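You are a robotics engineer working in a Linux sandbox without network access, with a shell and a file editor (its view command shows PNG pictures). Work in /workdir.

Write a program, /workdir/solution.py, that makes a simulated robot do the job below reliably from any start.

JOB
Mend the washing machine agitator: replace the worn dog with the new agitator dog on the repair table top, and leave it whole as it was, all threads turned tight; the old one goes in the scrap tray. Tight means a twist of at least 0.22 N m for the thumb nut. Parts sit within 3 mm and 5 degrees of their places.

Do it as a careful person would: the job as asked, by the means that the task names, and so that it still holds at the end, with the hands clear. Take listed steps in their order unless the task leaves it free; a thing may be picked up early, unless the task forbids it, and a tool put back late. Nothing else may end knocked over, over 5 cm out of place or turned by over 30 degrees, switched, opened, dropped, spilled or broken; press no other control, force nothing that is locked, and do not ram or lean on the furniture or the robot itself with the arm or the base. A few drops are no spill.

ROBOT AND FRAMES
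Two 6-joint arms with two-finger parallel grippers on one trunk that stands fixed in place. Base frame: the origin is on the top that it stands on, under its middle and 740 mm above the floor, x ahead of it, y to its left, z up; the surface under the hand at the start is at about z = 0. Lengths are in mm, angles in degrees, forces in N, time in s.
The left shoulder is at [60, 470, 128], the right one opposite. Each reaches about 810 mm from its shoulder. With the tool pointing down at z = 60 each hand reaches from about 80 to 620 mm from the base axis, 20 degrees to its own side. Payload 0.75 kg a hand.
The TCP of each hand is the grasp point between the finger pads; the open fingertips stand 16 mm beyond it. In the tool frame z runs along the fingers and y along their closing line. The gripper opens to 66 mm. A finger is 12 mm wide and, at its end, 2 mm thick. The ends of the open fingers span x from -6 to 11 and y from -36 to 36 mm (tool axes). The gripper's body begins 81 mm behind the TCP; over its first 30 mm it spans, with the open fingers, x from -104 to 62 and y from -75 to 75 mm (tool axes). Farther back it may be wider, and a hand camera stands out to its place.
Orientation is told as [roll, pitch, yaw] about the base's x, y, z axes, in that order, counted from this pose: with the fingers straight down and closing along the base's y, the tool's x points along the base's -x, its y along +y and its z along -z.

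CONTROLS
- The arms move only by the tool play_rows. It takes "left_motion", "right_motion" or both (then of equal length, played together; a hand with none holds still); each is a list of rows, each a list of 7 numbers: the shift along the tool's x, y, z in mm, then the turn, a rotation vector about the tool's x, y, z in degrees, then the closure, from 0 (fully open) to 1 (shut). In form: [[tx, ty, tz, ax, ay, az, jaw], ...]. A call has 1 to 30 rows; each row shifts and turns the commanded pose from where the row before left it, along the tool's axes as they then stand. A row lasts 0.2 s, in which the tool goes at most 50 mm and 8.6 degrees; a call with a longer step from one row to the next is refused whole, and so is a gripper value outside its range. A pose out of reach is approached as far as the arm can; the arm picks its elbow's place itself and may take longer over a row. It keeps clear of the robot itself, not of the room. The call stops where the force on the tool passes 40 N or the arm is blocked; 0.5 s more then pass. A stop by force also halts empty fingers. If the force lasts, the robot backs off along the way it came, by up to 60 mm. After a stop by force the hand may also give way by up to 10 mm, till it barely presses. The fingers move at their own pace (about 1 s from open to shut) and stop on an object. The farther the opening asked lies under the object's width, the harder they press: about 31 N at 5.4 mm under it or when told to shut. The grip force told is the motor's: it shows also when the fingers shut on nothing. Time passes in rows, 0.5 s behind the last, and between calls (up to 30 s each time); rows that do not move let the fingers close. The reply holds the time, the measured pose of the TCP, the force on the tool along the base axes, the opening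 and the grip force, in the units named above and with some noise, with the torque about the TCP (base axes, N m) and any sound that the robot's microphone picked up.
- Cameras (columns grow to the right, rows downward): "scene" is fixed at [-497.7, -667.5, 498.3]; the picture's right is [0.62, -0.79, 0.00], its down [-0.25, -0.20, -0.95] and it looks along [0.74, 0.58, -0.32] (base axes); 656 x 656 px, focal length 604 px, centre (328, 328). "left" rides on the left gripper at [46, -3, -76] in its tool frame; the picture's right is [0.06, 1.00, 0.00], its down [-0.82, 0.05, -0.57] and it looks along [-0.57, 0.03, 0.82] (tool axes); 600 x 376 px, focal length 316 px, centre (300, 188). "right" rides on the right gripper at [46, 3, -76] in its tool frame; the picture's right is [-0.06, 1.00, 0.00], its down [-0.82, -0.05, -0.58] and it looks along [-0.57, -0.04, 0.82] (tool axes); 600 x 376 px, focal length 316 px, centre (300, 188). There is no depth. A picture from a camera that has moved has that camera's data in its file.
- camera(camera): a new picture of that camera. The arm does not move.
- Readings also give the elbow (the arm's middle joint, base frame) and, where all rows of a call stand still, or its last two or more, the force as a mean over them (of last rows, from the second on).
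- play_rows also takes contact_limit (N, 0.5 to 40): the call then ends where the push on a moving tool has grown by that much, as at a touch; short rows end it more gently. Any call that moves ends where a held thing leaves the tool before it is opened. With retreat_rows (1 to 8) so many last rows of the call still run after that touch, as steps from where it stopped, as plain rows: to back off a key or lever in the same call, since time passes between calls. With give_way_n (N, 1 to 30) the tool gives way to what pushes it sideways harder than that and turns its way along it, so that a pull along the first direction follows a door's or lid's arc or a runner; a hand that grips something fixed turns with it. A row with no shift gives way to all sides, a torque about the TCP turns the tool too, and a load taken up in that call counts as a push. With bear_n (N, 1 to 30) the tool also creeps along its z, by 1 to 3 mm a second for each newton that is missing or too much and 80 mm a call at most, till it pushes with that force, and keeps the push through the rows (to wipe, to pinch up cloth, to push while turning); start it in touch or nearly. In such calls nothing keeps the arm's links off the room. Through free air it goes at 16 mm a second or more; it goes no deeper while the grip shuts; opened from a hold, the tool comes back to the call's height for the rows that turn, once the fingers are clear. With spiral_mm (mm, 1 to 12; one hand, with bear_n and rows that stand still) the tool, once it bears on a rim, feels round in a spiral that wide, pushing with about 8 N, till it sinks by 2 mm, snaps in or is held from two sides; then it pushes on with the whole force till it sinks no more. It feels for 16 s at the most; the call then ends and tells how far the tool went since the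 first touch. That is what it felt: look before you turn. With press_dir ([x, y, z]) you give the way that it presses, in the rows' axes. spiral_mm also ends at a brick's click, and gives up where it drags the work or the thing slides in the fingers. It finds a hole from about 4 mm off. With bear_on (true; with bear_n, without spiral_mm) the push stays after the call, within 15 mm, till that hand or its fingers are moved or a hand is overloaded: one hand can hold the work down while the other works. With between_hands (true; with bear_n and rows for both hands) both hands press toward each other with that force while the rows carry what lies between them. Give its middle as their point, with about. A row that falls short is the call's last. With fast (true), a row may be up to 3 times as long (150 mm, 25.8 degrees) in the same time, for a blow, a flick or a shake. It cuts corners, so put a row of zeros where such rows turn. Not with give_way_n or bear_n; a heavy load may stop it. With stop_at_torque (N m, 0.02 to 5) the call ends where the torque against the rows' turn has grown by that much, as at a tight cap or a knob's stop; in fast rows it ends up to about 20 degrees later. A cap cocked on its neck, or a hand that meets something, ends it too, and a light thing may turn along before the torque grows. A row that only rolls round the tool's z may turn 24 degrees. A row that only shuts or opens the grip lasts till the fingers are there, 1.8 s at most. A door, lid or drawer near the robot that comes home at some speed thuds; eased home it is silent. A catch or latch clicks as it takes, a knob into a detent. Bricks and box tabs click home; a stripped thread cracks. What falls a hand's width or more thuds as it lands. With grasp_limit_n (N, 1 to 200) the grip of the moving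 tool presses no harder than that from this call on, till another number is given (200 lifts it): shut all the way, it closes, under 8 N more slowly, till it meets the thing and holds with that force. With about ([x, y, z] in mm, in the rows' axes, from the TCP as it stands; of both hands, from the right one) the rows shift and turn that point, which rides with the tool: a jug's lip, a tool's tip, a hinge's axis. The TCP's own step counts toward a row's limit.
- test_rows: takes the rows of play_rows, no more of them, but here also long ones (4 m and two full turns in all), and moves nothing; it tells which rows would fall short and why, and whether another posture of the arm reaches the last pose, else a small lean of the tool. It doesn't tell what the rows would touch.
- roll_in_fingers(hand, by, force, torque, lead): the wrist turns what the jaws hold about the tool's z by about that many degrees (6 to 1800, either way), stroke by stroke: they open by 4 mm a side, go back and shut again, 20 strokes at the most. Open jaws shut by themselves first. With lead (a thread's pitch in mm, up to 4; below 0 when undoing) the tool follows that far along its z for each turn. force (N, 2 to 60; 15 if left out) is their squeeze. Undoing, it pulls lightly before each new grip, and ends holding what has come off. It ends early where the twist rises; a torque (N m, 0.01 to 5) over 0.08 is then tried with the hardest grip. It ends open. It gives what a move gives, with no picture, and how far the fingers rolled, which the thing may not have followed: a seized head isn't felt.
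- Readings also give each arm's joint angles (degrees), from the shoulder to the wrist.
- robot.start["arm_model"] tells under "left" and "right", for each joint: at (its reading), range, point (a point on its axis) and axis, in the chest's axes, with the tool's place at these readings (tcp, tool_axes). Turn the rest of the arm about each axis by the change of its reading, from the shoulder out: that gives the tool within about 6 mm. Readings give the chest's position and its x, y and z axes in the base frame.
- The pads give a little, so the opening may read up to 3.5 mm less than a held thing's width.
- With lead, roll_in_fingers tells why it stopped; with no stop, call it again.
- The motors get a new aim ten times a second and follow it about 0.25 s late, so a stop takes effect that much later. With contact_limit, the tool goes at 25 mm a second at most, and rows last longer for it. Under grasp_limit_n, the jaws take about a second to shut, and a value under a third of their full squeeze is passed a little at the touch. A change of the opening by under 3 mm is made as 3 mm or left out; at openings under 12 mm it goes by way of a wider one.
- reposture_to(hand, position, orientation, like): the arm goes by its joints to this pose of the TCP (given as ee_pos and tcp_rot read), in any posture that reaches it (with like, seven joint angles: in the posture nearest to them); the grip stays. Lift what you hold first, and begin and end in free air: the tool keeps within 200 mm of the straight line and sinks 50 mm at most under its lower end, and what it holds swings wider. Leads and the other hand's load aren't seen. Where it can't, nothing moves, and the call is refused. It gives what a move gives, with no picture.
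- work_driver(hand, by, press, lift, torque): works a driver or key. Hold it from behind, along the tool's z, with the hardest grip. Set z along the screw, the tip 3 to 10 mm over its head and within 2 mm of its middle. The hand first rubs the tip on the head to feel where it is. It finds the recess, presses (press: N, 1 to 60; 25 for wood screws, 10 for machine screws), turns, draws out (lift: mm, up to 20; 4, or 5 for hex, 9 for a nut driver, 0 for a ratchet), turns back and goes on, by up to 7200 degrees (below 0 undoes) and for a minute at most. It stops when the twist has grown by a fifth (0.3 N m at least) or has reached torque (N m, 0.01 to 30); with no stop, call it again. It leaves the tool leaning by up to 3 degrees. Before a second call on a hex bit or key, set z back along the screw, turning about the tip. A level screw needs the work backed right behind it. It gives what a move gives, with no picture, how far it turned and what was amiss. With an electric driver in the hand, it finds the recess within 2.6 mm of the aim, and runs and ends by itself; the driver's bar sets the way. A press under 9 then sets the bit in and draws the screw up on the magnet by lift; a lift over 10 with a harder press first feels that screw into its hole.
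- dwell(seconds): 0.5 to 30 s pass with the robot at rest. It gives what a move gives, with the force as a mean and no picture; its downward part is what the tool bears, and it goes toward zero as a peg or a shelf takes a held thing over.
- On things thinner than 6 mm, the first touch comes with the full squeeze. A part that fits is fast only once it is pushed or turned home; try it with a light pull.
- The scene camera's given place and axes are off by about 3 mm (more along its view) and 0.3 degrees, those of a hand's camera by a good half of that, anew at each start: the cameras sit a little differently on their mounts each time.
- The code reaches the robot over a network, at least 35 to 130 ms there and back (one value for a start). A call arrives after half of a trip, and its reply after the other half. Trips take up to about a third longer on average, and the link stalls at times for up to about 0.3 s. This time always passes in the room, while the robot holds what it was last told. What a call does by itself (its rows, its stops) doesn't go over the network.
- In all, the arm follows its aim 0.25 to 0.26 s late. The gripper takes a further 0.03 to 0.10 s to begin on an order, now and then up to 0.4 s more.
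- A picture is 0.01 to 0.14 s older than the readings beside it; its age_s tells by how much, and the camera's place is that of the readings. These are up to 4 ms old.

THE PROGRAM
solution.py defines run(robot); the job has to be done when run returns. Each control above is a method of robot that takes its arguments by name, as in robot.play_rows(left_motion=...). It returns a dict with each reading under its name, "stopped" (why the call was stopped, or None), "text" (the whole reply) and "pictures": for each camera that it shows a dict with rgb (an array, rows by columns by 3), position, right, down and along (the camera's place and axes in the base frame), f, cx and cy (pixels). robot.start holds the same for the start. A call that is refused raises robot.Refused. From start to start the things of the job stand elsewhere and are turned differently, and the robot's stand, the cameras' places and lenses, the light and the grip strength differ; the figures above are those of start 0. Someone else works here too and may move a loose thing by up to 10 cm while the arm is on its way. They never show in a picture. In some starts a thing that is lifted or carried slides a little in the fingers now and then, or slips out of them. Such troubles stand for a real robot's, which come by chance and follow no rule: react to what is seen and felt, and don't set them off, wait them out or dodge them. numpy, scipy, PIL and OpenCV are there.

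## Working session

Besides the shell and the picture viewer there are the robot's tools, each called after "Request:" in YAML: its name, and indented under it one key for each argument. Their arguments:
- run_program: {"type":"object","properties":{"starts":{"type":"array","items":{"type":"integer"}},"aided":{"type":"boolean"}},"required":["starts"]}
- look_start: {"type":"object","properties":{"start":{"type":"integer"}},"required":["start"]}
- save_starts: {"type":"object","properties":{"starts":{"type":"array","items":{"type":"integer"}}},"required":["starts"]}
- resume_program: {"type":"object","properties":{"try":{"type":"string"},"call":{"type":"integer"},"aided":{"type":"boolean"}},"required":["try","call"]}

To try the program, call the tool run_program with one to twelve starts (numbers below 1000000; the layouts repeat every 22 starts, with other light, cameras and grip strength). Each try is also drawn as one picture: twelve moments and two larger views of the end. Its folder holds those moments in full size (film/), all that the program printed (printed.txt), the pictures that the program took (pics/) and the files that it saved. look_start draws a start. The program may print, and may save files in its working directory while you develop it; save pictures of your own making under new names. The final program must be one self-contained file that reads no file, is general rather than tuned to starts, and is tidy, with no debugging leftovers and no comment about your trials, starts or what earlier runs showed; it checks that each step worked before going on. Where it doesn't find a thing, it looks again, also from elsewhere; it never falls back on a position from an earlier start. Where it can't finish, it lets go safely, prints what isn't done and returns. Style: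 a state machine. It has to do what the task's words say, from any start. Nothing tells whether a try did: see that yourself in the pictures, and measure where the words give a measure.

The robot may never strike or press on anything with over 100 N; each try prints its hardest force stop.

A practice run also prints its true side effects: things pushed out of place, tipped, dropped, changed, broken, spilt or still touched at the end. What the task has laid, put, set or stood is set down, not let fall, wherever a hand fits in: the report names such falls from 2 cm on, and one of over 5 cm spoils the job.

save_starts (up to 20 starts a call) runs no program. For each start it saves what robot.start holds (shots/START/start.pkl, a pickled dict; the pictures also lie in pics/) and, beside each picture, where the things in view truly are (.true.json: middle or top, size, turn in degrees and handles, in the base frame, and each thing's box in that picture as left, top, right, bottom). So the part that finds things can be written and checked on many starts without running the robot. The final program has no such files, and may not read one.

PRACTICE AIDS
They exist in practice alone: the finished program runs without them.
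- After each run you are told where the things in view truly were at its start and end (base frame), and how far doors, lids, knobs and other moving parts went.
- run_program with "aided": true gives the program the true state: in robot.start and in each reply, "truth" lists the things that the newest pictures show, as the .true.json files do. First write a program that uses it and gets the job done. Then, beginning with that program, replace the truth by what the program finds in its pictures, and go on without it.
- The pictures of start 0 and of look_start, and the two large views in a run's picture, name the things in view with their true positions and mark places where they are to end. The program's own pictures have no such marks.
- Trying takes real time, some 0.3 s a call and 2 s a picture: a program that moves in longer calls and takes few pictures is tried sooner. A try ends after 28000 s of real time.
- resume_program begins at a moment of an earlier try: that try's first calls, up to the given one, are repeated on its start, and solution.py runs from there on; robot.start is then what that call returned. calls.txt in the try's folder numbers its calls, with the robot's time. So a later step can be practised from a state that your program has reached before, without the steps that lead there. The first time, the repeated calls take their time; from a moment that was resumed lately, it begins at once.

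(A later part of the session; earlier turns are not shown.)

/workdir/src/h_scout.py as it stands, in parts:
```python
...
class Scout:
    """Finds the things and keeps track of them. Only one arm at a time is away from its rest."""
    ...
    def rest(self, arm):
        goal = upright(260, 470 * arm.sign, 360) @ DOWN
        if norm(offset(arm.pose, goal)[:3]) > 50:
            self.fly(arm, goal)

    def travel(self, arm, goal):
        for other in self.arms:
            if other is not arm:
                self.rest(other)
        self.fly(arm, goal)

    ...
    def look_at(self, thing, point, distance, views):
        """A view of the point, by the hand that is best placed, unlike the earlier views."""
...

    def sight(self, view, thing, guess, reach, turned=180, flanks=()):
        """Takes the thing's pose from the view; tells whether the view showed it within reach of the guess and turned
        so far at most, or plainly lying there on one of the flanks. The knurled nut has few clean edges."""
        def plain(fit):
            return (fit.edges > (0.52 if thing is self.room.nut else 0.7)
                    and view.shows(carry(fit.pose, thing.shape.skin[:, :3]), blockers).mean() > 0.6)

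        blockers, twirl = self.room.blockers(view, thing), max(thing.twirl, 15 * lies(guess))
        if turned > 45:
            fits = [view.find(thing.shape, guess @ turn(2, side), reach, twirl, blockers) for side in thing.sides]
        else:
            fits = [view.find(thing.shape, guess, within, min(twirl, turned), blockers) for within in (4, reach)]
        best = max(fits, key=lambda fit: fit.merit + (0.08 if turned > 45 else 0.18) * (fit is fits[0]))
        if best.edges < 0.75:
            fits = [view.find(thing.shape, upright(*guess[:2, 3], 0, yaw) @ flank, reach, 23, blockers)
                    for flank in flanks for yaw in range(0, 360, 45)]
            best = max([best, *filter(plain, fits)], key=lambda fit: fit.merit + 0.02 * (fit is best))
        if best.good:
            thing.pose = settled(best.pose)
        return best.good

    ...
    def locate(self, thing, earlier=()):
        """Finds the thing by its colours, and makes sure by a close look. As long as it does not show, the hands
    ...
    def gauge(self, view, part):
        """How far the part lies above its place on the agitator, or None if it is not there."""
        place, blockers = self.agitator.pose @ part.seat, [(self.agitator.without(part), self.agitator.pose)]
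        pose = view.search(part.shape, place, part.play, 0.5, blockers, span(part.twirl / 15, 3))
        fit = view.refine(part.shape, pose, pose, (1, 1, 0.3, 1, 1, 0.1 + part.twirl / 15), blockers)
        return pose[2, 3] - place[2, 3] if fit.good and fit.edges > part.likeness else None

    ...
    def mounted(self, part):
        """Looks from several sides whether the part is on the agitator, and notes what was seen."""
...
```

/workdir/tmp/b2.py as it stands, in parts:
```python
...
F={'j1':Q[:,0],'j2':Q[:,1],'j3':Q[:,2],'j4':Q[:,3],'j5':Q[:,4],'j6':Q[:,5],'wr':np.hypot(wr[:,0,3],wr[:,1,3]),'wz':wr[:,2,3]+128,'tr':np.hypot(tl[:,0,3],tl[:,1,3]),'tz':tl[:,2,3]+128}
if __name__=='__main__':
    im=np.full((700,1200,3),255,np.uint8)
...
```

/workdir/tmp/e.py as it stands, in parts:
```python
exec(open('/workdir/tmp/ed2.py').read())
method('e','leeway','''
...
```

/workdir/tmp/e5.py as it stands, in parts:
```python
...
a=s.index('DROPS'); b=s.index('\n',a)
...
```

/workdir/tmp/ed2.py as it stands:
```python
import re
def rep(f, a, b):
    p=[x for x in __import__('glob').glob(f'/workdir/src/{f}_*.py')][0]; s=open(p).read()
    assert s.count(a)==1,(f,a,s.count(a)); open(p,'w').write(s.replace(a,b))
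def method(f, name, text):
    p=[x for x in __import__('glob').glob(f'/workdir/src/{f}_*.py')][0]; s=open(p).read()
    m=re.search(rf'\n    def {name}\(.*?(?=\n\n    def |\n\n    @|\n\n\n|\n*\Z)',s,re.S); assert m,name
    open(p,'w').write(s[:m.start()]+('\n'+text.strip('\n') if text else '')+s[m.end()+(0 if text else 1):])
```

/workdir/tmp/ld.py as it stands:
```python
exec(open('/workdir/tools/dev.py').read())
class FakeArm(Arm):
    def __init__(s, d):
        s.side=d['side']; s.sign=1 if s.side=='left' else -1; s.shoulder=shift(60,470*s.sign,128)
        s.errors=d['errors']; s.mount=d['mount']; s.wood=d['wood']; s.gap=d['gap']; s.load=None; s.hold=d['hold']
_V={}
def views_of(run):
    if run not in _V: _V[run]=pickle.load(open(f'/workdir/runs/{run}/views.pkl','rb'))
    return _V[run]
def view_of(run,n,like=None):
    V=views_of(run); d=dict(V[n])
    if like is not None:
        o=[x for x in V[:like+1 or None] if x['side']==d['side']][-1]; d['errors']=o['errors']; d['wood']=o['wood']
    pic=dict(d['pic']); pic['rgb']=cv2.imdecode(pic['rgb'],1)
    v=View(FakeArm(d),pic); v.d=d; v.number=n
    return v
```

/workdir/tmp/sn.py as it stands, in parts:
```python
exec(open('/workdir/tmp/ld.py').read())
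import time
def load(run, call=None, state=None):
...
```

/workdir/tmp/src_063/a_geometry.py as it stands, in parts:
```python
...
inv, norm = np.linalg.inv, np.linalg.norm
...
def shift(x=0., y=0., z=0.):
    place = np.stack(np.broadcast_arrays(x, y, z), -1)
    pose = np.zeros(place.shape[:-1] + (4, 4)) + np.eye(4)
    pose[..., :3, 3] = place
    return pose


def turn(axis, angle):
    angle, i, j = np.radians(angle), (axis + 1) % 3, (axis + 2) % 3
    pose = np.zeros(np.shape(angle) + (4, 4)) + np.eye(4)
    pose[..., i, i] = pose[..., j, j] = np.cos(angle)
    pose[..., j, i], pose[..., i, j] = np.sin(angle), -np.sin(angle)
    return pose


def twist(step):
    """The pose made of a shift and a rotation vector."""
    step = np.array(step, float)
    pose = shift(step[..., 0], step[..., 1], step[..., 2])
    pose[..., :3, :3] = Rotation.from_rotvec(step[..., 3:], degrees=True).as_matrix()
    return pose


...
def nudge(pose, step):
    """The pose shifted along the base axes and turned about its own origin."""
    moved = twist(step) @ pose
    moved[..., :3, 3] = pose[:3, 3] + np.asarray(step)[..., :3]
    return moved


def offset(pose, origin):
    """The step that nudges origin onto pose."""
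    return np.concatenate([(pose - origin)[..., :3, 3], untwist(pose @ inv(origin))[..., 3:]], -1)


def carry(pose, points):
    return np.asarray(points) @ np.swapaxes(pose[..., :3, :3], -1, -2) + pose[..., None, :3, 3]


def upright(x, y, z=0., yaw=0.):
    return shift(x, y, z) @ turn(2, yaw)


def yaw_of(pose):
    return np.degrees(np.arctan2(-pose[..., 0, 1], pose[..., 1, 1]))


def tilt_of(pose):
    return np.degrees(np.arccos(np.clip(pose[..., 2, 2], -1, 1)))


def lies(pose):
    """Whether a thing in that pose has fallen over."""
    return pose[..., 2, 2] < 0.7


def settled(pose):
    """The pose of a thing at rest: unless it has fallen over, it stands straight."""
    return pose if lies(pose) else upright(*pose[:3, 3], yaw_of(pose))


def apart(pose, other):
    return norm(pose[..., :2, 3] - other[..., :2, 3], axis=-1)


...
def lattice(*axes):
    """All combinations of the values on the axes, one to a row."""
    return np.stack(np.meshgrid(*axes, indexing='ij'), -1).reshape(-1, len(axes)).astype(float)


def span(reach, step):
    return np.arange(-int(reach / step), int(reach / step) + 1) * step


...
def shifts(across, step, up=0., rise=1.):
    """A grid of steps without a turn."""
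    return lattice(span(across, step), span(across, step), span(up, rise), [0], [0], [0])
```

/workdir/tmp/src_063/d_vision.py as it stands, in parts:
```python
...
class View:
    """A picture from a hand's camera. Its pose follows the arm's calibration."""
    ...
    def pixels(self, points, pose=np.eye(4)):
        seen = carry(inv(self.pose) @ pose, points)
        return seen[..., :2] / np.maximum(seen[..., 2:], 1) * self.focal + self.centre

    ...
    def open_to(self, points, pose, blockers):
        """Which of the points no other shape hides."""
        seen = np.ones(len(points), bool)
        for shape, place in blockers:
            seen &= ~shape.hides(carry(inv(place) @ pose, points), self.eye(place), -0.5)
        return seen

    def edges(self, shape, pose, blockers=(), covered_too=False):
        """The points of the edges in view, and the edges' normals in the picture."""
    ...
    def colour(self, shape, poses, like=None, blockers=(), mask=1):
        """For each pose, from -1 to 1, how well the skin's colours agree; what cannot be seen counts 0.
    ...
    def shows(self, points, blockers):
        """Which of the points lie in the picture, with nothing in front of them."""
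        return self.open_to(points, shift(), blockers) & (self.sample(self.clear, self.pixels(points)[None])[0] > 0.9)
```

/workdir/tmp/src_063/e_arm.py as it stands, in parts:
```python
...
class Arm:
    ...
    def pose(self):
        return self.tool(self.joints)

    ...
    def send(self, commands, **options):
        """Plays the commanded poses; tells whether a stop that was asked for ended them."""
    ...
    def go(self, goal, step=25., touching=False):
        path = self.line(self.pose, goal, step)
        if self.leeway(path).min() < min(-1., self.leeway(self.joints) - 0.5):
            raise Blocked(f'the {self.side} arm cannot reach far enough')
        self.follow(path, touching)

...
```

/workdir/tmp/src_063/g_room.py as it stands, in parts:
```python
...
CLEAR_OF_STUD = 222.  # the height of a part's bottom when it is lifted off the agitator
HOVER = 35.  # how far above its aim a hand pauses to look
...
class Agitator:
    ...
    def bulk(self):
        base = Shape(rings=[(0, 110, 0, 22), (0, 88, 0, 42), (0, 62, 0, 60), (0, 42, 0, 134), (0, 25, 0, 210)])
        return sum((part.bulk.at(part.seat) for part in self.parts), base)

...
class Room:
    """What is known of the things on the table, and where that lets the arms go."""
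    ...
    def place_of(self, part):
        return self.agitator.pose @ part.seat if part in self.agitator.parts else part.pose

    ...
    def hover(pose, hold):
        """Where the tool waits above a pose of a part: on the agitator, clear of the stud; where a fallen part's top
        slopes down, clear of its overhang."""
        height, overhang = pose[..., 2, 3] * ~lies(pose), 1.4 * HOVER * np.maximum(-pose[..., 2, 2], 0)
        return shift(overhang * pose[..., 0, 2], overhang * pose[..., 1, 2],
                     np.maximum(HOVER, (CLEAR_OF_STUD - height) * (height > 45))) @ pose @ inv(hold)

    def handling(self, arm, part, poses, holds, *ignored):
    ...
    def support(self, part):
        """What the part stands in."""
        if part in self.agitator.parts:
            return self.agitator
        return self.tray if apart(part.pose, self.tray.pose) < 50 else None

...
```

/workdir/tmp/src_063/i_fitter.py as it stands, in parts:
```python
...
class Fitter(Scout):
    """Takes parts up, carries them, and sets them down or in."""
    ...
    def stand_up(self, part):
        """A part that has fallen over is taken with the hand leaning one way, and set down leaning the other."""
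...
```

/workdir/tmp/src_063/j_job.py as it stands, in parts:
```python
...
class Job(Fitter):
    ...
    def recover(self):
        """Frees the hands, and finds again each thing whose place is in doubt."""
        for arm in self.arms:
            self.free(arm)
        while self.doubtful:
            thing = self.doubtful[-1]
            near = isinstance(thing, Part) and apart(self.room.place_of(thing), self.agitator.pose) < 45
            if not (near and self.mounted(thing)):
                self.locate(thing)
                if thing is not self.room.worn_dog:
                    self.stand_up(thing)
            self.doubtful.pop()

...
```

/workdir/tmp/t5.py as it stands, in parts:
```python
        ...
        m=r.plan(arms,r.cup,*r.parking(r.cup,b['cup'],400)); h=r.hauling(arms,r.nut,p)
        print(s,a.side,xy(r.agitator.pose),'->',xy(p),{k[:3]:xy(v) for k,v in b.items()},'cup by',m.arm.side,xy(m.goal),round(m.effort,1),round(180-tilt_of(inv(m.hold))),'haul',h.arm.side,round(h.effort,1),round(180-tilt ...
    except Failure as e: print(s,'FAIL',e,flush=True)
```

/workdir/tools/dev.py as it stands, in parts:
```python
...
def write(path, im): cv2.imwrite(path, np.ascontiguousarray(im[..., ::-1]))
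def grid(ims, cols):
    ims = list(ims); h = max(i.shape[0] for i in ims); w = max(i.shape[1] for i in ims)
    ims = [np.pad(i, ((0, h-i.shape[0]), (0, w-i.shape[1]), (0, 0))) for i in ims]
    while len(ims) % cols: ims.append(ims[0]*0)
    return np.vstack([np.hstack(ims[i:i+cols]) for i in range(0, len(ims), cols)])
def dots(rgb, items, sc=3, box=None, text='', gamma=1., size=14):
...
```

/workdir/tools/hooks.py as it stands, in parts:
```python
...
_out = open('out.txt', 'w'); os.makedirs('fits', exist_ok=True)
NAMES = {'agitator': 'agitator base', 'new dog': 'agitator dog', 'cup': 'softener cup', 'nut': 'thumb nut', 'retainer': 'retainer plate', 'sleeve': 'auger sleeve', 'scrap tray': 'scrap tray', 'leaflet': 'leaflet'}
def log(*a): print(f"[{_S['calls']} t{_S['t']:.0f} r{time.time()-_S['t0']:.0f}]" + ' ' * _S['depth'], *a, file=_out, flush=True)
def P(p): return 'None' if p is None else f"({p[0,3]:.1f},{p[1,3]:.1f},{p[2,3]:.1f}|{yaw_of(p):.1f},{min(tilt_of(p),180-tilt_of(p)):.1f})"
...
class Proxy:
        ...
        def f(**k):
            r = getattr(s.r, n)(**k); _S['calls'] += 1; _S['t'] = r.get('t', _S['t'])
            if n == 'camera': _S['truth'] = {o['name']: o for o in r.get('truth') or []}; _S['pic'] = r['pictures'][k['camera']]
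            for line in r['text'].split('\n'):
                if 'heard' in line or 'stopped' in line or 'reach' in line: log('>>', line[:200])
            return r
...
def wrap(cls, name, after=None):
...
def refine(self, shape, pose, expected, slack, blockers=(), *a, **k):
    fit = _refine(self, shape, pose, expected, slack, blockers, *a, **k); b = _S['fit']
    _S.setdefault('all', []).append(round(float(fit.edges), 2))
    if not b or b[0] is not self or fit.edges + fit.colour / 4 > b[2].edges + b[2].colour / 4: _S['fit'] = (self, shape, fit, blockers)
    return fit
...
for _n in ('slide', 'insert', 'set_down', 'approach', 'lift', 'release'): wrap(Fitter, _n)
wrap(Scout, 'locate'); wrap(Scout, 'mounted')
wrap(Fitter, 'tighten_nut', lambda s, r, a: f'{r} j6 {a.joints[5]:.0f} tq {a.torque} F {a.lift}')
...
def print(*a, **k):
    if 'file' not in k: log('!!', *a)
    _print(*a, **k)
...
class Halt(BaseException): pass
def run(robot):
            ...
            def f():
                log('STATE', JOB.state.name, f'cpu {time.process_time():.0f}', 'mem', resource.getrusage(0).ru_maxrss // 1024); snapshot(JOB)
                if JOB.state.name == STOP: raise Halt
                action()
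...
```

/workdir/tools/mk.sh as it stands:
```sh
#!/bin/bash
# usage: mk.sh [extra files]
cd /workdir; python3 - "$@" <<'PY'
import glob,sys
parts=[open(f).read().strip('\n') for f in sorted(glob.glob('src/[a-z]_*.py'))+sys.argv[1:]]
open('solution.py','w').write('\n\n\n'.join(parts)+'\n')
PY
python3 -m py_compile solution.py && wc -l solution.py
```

View /workdir/tmp/m.png

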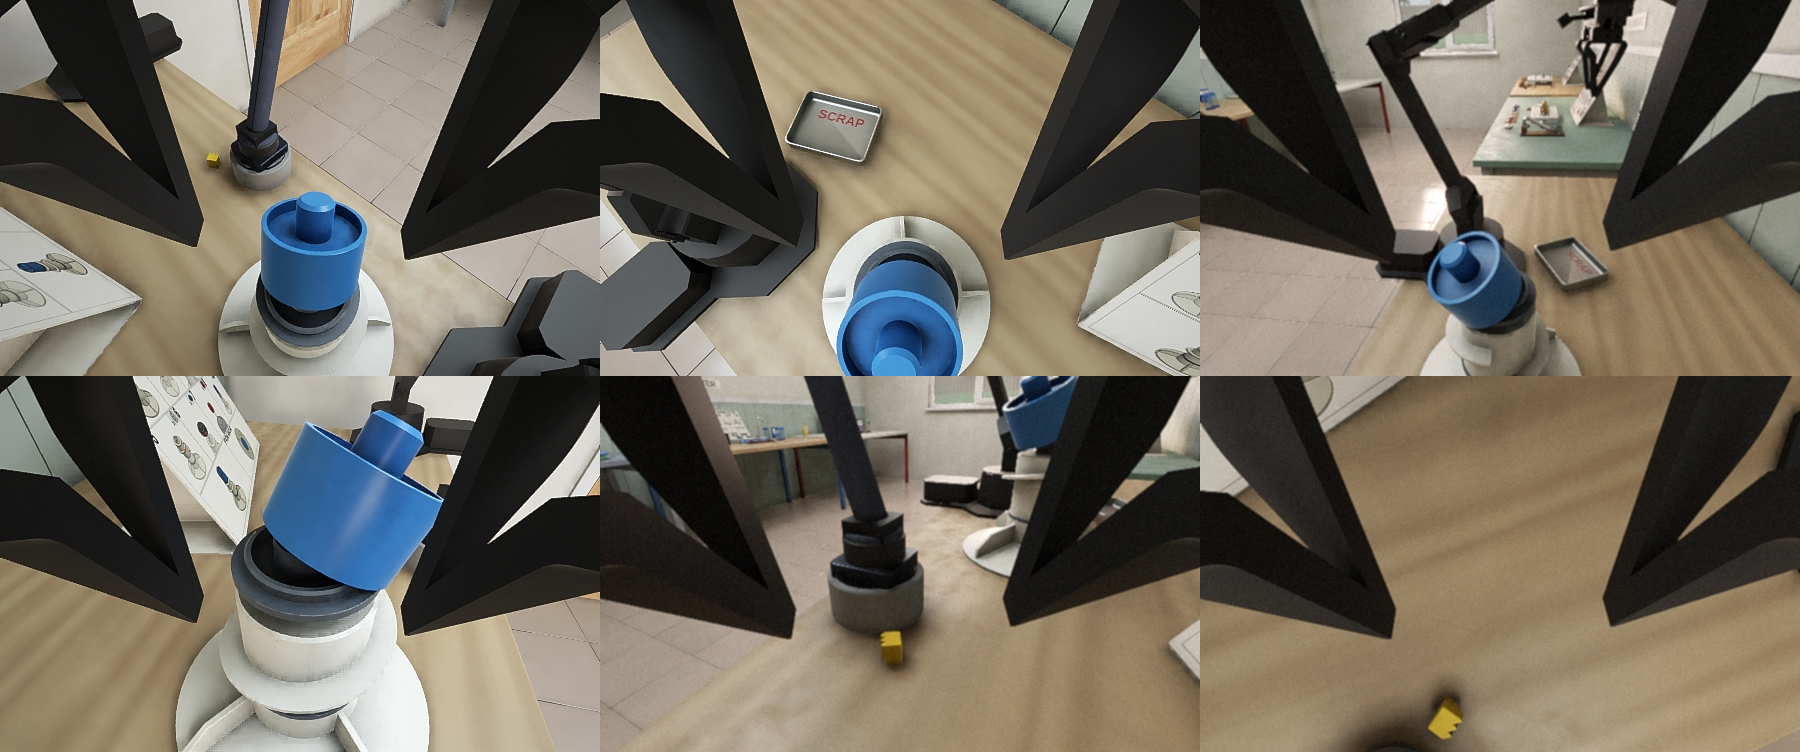

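```bash
cd /workdir && cat > tmp/e1.py <<'E'
exec(open('/workdir/tmp/ed2.py').read())
rep('a','''    """Whether a thing in that pose has fallen over."""
    return pose[..., 2, 2] < 0.7
''','''    """Whether a thing in that pose has fallen over, leans, or has come to rest on top of something."""
    return (tilt_of(pose) > 10) | (pose[..., 2, 3] > 45)
''')
rep('a','''    """The pose of a thing at rest: unless it has fallen over, it stands straight."""''','''    """The pose of a thing at rest: unless it lies, it stands straight."""''')
rep('g','''        height, overhang = pose[..., 2, 3] * ~lies(pose), 1.4 * HOVER * np.maximum(-pose[..., 2, 2], 0)
        return shift(overhang * pose[..., 0, 2], overhang * pose[..., 1, 2],
                     np.maximum(HOVER, (CLEAR_OF_STUD - height) * (height > 45))) @ pose @ inv(hold)
''','''        overhang = 1.4 * HOVER * np.maximum(-pose[..., 2, 2], 0)
        return shift(overhang * pose[..., 0, 2], overhang * pose[..., 1, 2],
                     np.maximum(HOVER, (CLEAR_OF_STUD - pose[..., 2, 3]) * aloft(pose))) @ pose @ inv(hold)
''')
rep('a','''    return (tilt_of(pose) > 10) | (pose[..., 2, 3] > 45)
''','''    return (tilt_of(pose) > 10) | aloft(pose)
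''')
rep('a','''def lies(pose):''','''def aloft(pose):
    """Whether a part in that pose is too high to rest on the table."""
    return pose[..., 2, 3] > 90 - 45 * pose[..., 2, 2].clip(0)


def lies(pose):''')
rep('g','''        if part in self.agitator.parts:
            return self.agitator
        return self.tray''','''        if part in self.agitator.parts or aloft(part.pose):
            return self.agitator
        return self.tray''')
rep('h','''        def plain(fit):
            return (fit.edges > (0.52 if thing is self.room.nut else 0.7)
                    and view.shows(carry(fit.pose, thing.shape.skin[:, :3]), blockers).mean() > 0.6)

        blockers, twirl''','''        blockers, twirl''')
rep('h','''        so far at most, or plainly lying there on one of the flanks. The knurled nut has few clean edges."""''','''        so far at most, or plainly lying there on one of the flanks."""''')
rep('h','''            best = max([best, *filter(plain, fits)], key=lambda fit: fit.merit + 0.02 * (fit is best))
''','''            fits = [fit for fit in fits if self.plain(view, thing, fit)]
            best = max([best, *fits], key=lambda fit: fit.merit + 0.02 * (fit is best))
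''')
rep('h','''    def sight(self, view''','''    def plain(self, view, thing, fit):
        """Whether the fit is beyond doubt. The knurled nut has fewer clean edges than the rest."""
        return (fit.edges > (0.52 if thing is self.room.nut else 0.7)
                and view.shows(carry(fit.pose, thing.shape.skin[:, :3]), self.room.blockers(view, thing)).mean() > 0.6)

    def sight(self, view''')
method('h','mounted','''
    def hunt(self, part, views):
        """Seeks the part in any pose on or at the agitator, first by its colour and then by its edges; tells whether
        the views bear one out."""
        shape, blockers = part.shape, [(self.agitator.shape, self.agitator.pose)]
        middle = shift(z=-shape.skin[:, 2].mean())
        places = nudge(shift(z=120) @ self.agitator.pose, shifts(120, 8, 112, 8))
        colours = sum(view.colour(shape, places @ middle) * view.open_to(places[:, :3, 3], shift(), blockers)
                      for view in views)
        yaw, tilt, side = lattice(np.arange(0, 360, 30), [0, 15, 30, 45, 65, 90, 180], part.sides).T
        starts = places[colours.argmax()] @ turn(2, yaw) @ turn(1, tilt) @ turn(2, side)
        for step in part.radius / 16 + np.array([2.5, 0.5]):
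            poses = np.array([nudge(start, shifts(3 * step, step, 3 * step, step)) for start in starts])
            scores = [sum(view.scores(shape, near @ middle, start @ middle, step / 1.5, blockers) for view in views)
                      for start, near in zip(starts, poses)]
            best = poses.reshape(-1, 4, 4)[np.argmax(scores)]
            starts = best @ twist(lattice([0], [0], [0], span(12, 6), span(12, 6), span(part.twirl / 3, 10)))
        best = best @ middle
        fits = [(view.refine(shape, best, best, np.full(6, 4), blockers, (4, 3, 2, 1.5, 1.5)), view) for view in views]
        fits = [(fit, view) for fit, view in fits if fit.good]
        plain = [fit for fit, view in fits if len(fits) > 1 and self.plain(view, part, fit)]
        if plain:
            part.pose = settled(plain[0].pose)
        return bool(plain)

    def search_agitator(self, part):
        """Looks from several sides whether the part is in its place on the agitator, or else somewhere on it."""
        agitator, place, views = self.agitator, self.agitator.pose @ part.seat, []
        others, origin = [other for other in agitator.parts if other is not part], self.room.place_of(part)
        agitator.parts, part.pose = others + [part], None
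        for _ in range(3):
            view = self.look_at(agitator, place[:3, 3], 220, views)
            if view and self.sight(view, agitator, agitator.pose, 20) and self.gauge(view, part) is not None:
                return True
            views += [view] if view else []
        agitator.parts, part.pose = others, upright(*origin[:2, 3], yaw=yaw_of(origin))
        return len(views) > 1 and self.hunt(part, views)
''')
rep('j','''            near = isinstance(thing, Part) and apart(self.room.place_of(thing), self.agitator.pose) < 45
            if not (near and self.mounted(thing)):
                self.locate(thing)
                if thing is not self.room.worn_dog:
                    self.stand_up(thing)
''','''            near = isinstance(thing, Part) and apart(self.room.place_of(thing), self.agitator.pose) < 130
            if not (near and self.search_agitator(thing)):
                self.locate(thing)
            if thing not in (self.room.worn_dog, *self.agitator.parts):
                self.stand_up(thing)
''')
E
python3 tmp/e1.py; sed -i "s/wrap(Scout, 'mounted')/wrap(Scout, 'search_agitator'); wrap(Scout, 'hunt', lambda s, r, t, v: f\"{r} {P(t.pose)} {true_of(t.name)} {overlay('hunt' + t.name)}\")/" tools/hooks.py; cat tmp/sn.py; cat > tmp/h1.py <<'E'
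exec(open('/workdir/tmp/ld.py').read())
import sys,time
def trial(run,name,ns,show=True):
    views=[view_of(run,n) for n in ns]; d=views[-1].d
    S=Scout.__new__(Scout); S.room=R=Room(); S.agitator=A=R.agitator
    T={t.name:t for t in (A,R.tray,R.leaflet,R.cup,R.nut,R.retainer,R.sleeve,R.worn_dog,R.new_dog)}
    for k,p in d['things'].items(): T[k].pose=p
    for k,s in d['parts'].items(): T[k].seat=s
    A.parts=[T[k] for k in d['parts'] if k!=name]; part=T[name]; part.pose=None
    fits=[]; ref=View.refine
    def rf(s,*a,**k): f=ref(s,*a,**k); fits.append((s,f,a[1])); return f
    View.refine=rf; t=time.time(); ok=S.hunt(part,views); View.refine=ref
    key={'new dog':'agitator dog','cup':'softener cup','nut':'thumb nut','retainer':'retainer plate','sleeve':'auger sleeve'}.get(name,name)
    tr=[(o['centre'],o['tilt']) for v in views for k,o in v.d['truth'].items() if k==key][:1]
    p=fits[-1][2]
    print(run,name,ok,f'{time.time()-t:.0f}s',(p@shift(z=part.bulk.rings[:,3].max()/2))[:3,3].round(),tilt_of(p).round(),tr,[(round(float(f.edges),2),round(float(f.colour),2)) for v,f,_ in fits[-len(views):]])
    return [dots(v.rgb,[(v.pixels(v.edges(part.shape,f.pose if f.pose is not None else p)[0],f.pose if f.pose is not None else p),(255,0,255))],1,text=f'{run[4:]} {name} {ok}',size=8) for v,f,p in fits[-len(views):]]
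if __name__=='__main__' and len(sys.argv)<2:
    write('/workdir/tmp/m.png',grid(trial('054_start309','cup',(27,28,29)),3))
E
python3 tmp/h1.py
```

```text
exec(open('/workdir/tmp/ld.py').read())
import time
def load(run, call=None, state=None):
    fs=sorted(glob.glob(f'/workdir/runs/{run}/snap_{call if call is not None else "*"}_{state or "*"}.pkl'),key=lambda f:int(f.split('snap_')[1].split('_')[0]))
    d=pickle.load(open(fs[0],'rb')); R=Room(); T={t.name:t for t in (R.cup,R.nut,R.retainer,R.sleeve,R.worn_dog,R.new_dog,R.agitator,R.tray,R.leaflet)}
    arms=[]
    for v in d['arms']:
        a=Arm.__new__(Arm); a.shunned=[]; vars(a).update(v); a.load=T.get(v['load']); arms.append(a)
    for n,v in d['things'].items():
        for k in ('pose','seat'):
            if k in v: setattr(T[n],k,v[k])
    R.agitator.parts[:]=[T[n] for n in d['parts']]; R.clutter=d['clutter']
    if 'wall' in d: R.wall,R.table=d['wall'],d['table']
    else: R.note_table([view_of(run,n,14+8) for n in range(12)])
    return R,arms,d
def xy(p): return 'None' if p is None else f"({p[0,3]:.0f},{p[1,3]:.0f},{yaw_of(p):.0f})"
054_start309 cup True 11s [114. 212. 199.] 31.0 [([118.0, 214.0, 199.0], 29)] [(0.9, 0.92), (0.95, 0.69), (0.8, 0.87)]
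```

View /workdir/tmp/m.png

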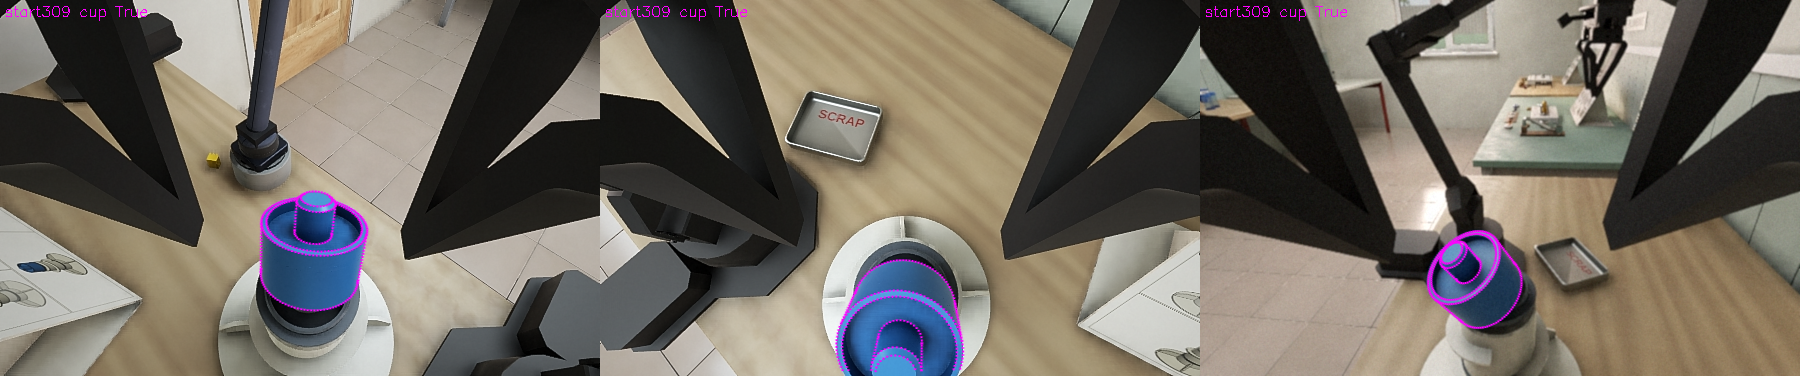

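```bash
cd /workdir && cat > tools/drop2.py <<'E'
ORDER = ['cup', 'nut', 'retainer', 'sleeve', 'worn dog', 'new dog']
def start_number(robot):
    best = None
    for n in range(22):
        d = pickle.load(open(f'/workdir/shots/{n}/start.pkl', 'rb'))
        e = sum(norm(np.subtract(d[k], robot.start[k])) for k in ('left_ee_pos', 'right_ee_pos')) + norm(np.subtract(d['pictures']['scene']['position'], robot.start['pictures']['scene']['position']))
        if best is None or e < best[0]: best = (e, n)
    return best[1]
_D = {}
_lift, _insert = Fitter.lift, Fitter.insert
def let_go(self, arm, pose):
    if 'start' not in _D: _D['start'] = start_number(arm.robot); _D['todo'] = ORDER[(_D['start'] // 2) % 6:]; log('start number', _D['start'])
    part = arm.load
    if part.name not in _D['todo']: return
    _D['todo'].remove(part.name); rng = np.random.default_rng(_D['start'] * 11 + len(part.name))
    a, d = rng.uniform(0, 6.28), rng.uniform(5, 20 + part.radius * 0.6)
    goal = shift(d * np.cos(a), d * np.sin(a), 4) @ pose
    if isinstance(part, Dog): goal = shift(z=-rng.uniform(0, 70)) @ shift(*offset(pose @ arm.hold, self.agitator.pose)[:2] * rng.uniform(0, 0.4)) @ pose
    try: self.travel(arm, pose); arm.go(goal)
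    except Blocked: pass
    log('DROP', part.name, f'off {d:.0f}', P(arm.pose @ arm.hold))
    arm.robot.play_rows(**{arm.side + '_motion': [[0, 0, 0, 0, 0, 0, max(0., 1 - (arm.gap + 8) / 66)]] * 3}); arm.send(arm.command[None])
def lift(self, arm):
    seated = arm.load in self.agitator.parts
    r = _lift(self, arm)
    if r and seated: let_go(self, arm, arm.pose)
    return r
def insert(self, arm, part, high):
    if part.name == 'new dog': let_go(self, arm, self.room.hover(self.agitator.pose @ part.seat, arm.hold))
    return _insert(self, arm, part, high)
Fitter.lift, Fitter.insert = lift, insert
wrap(Fitter, 'stand_up')
STOP = 'SLEEVE_ON'
E
tools/mk.sh tools/hooks.py tools/drop2.py; awk 'length>120' src/*.py
```

```text
2049 solution.py
```

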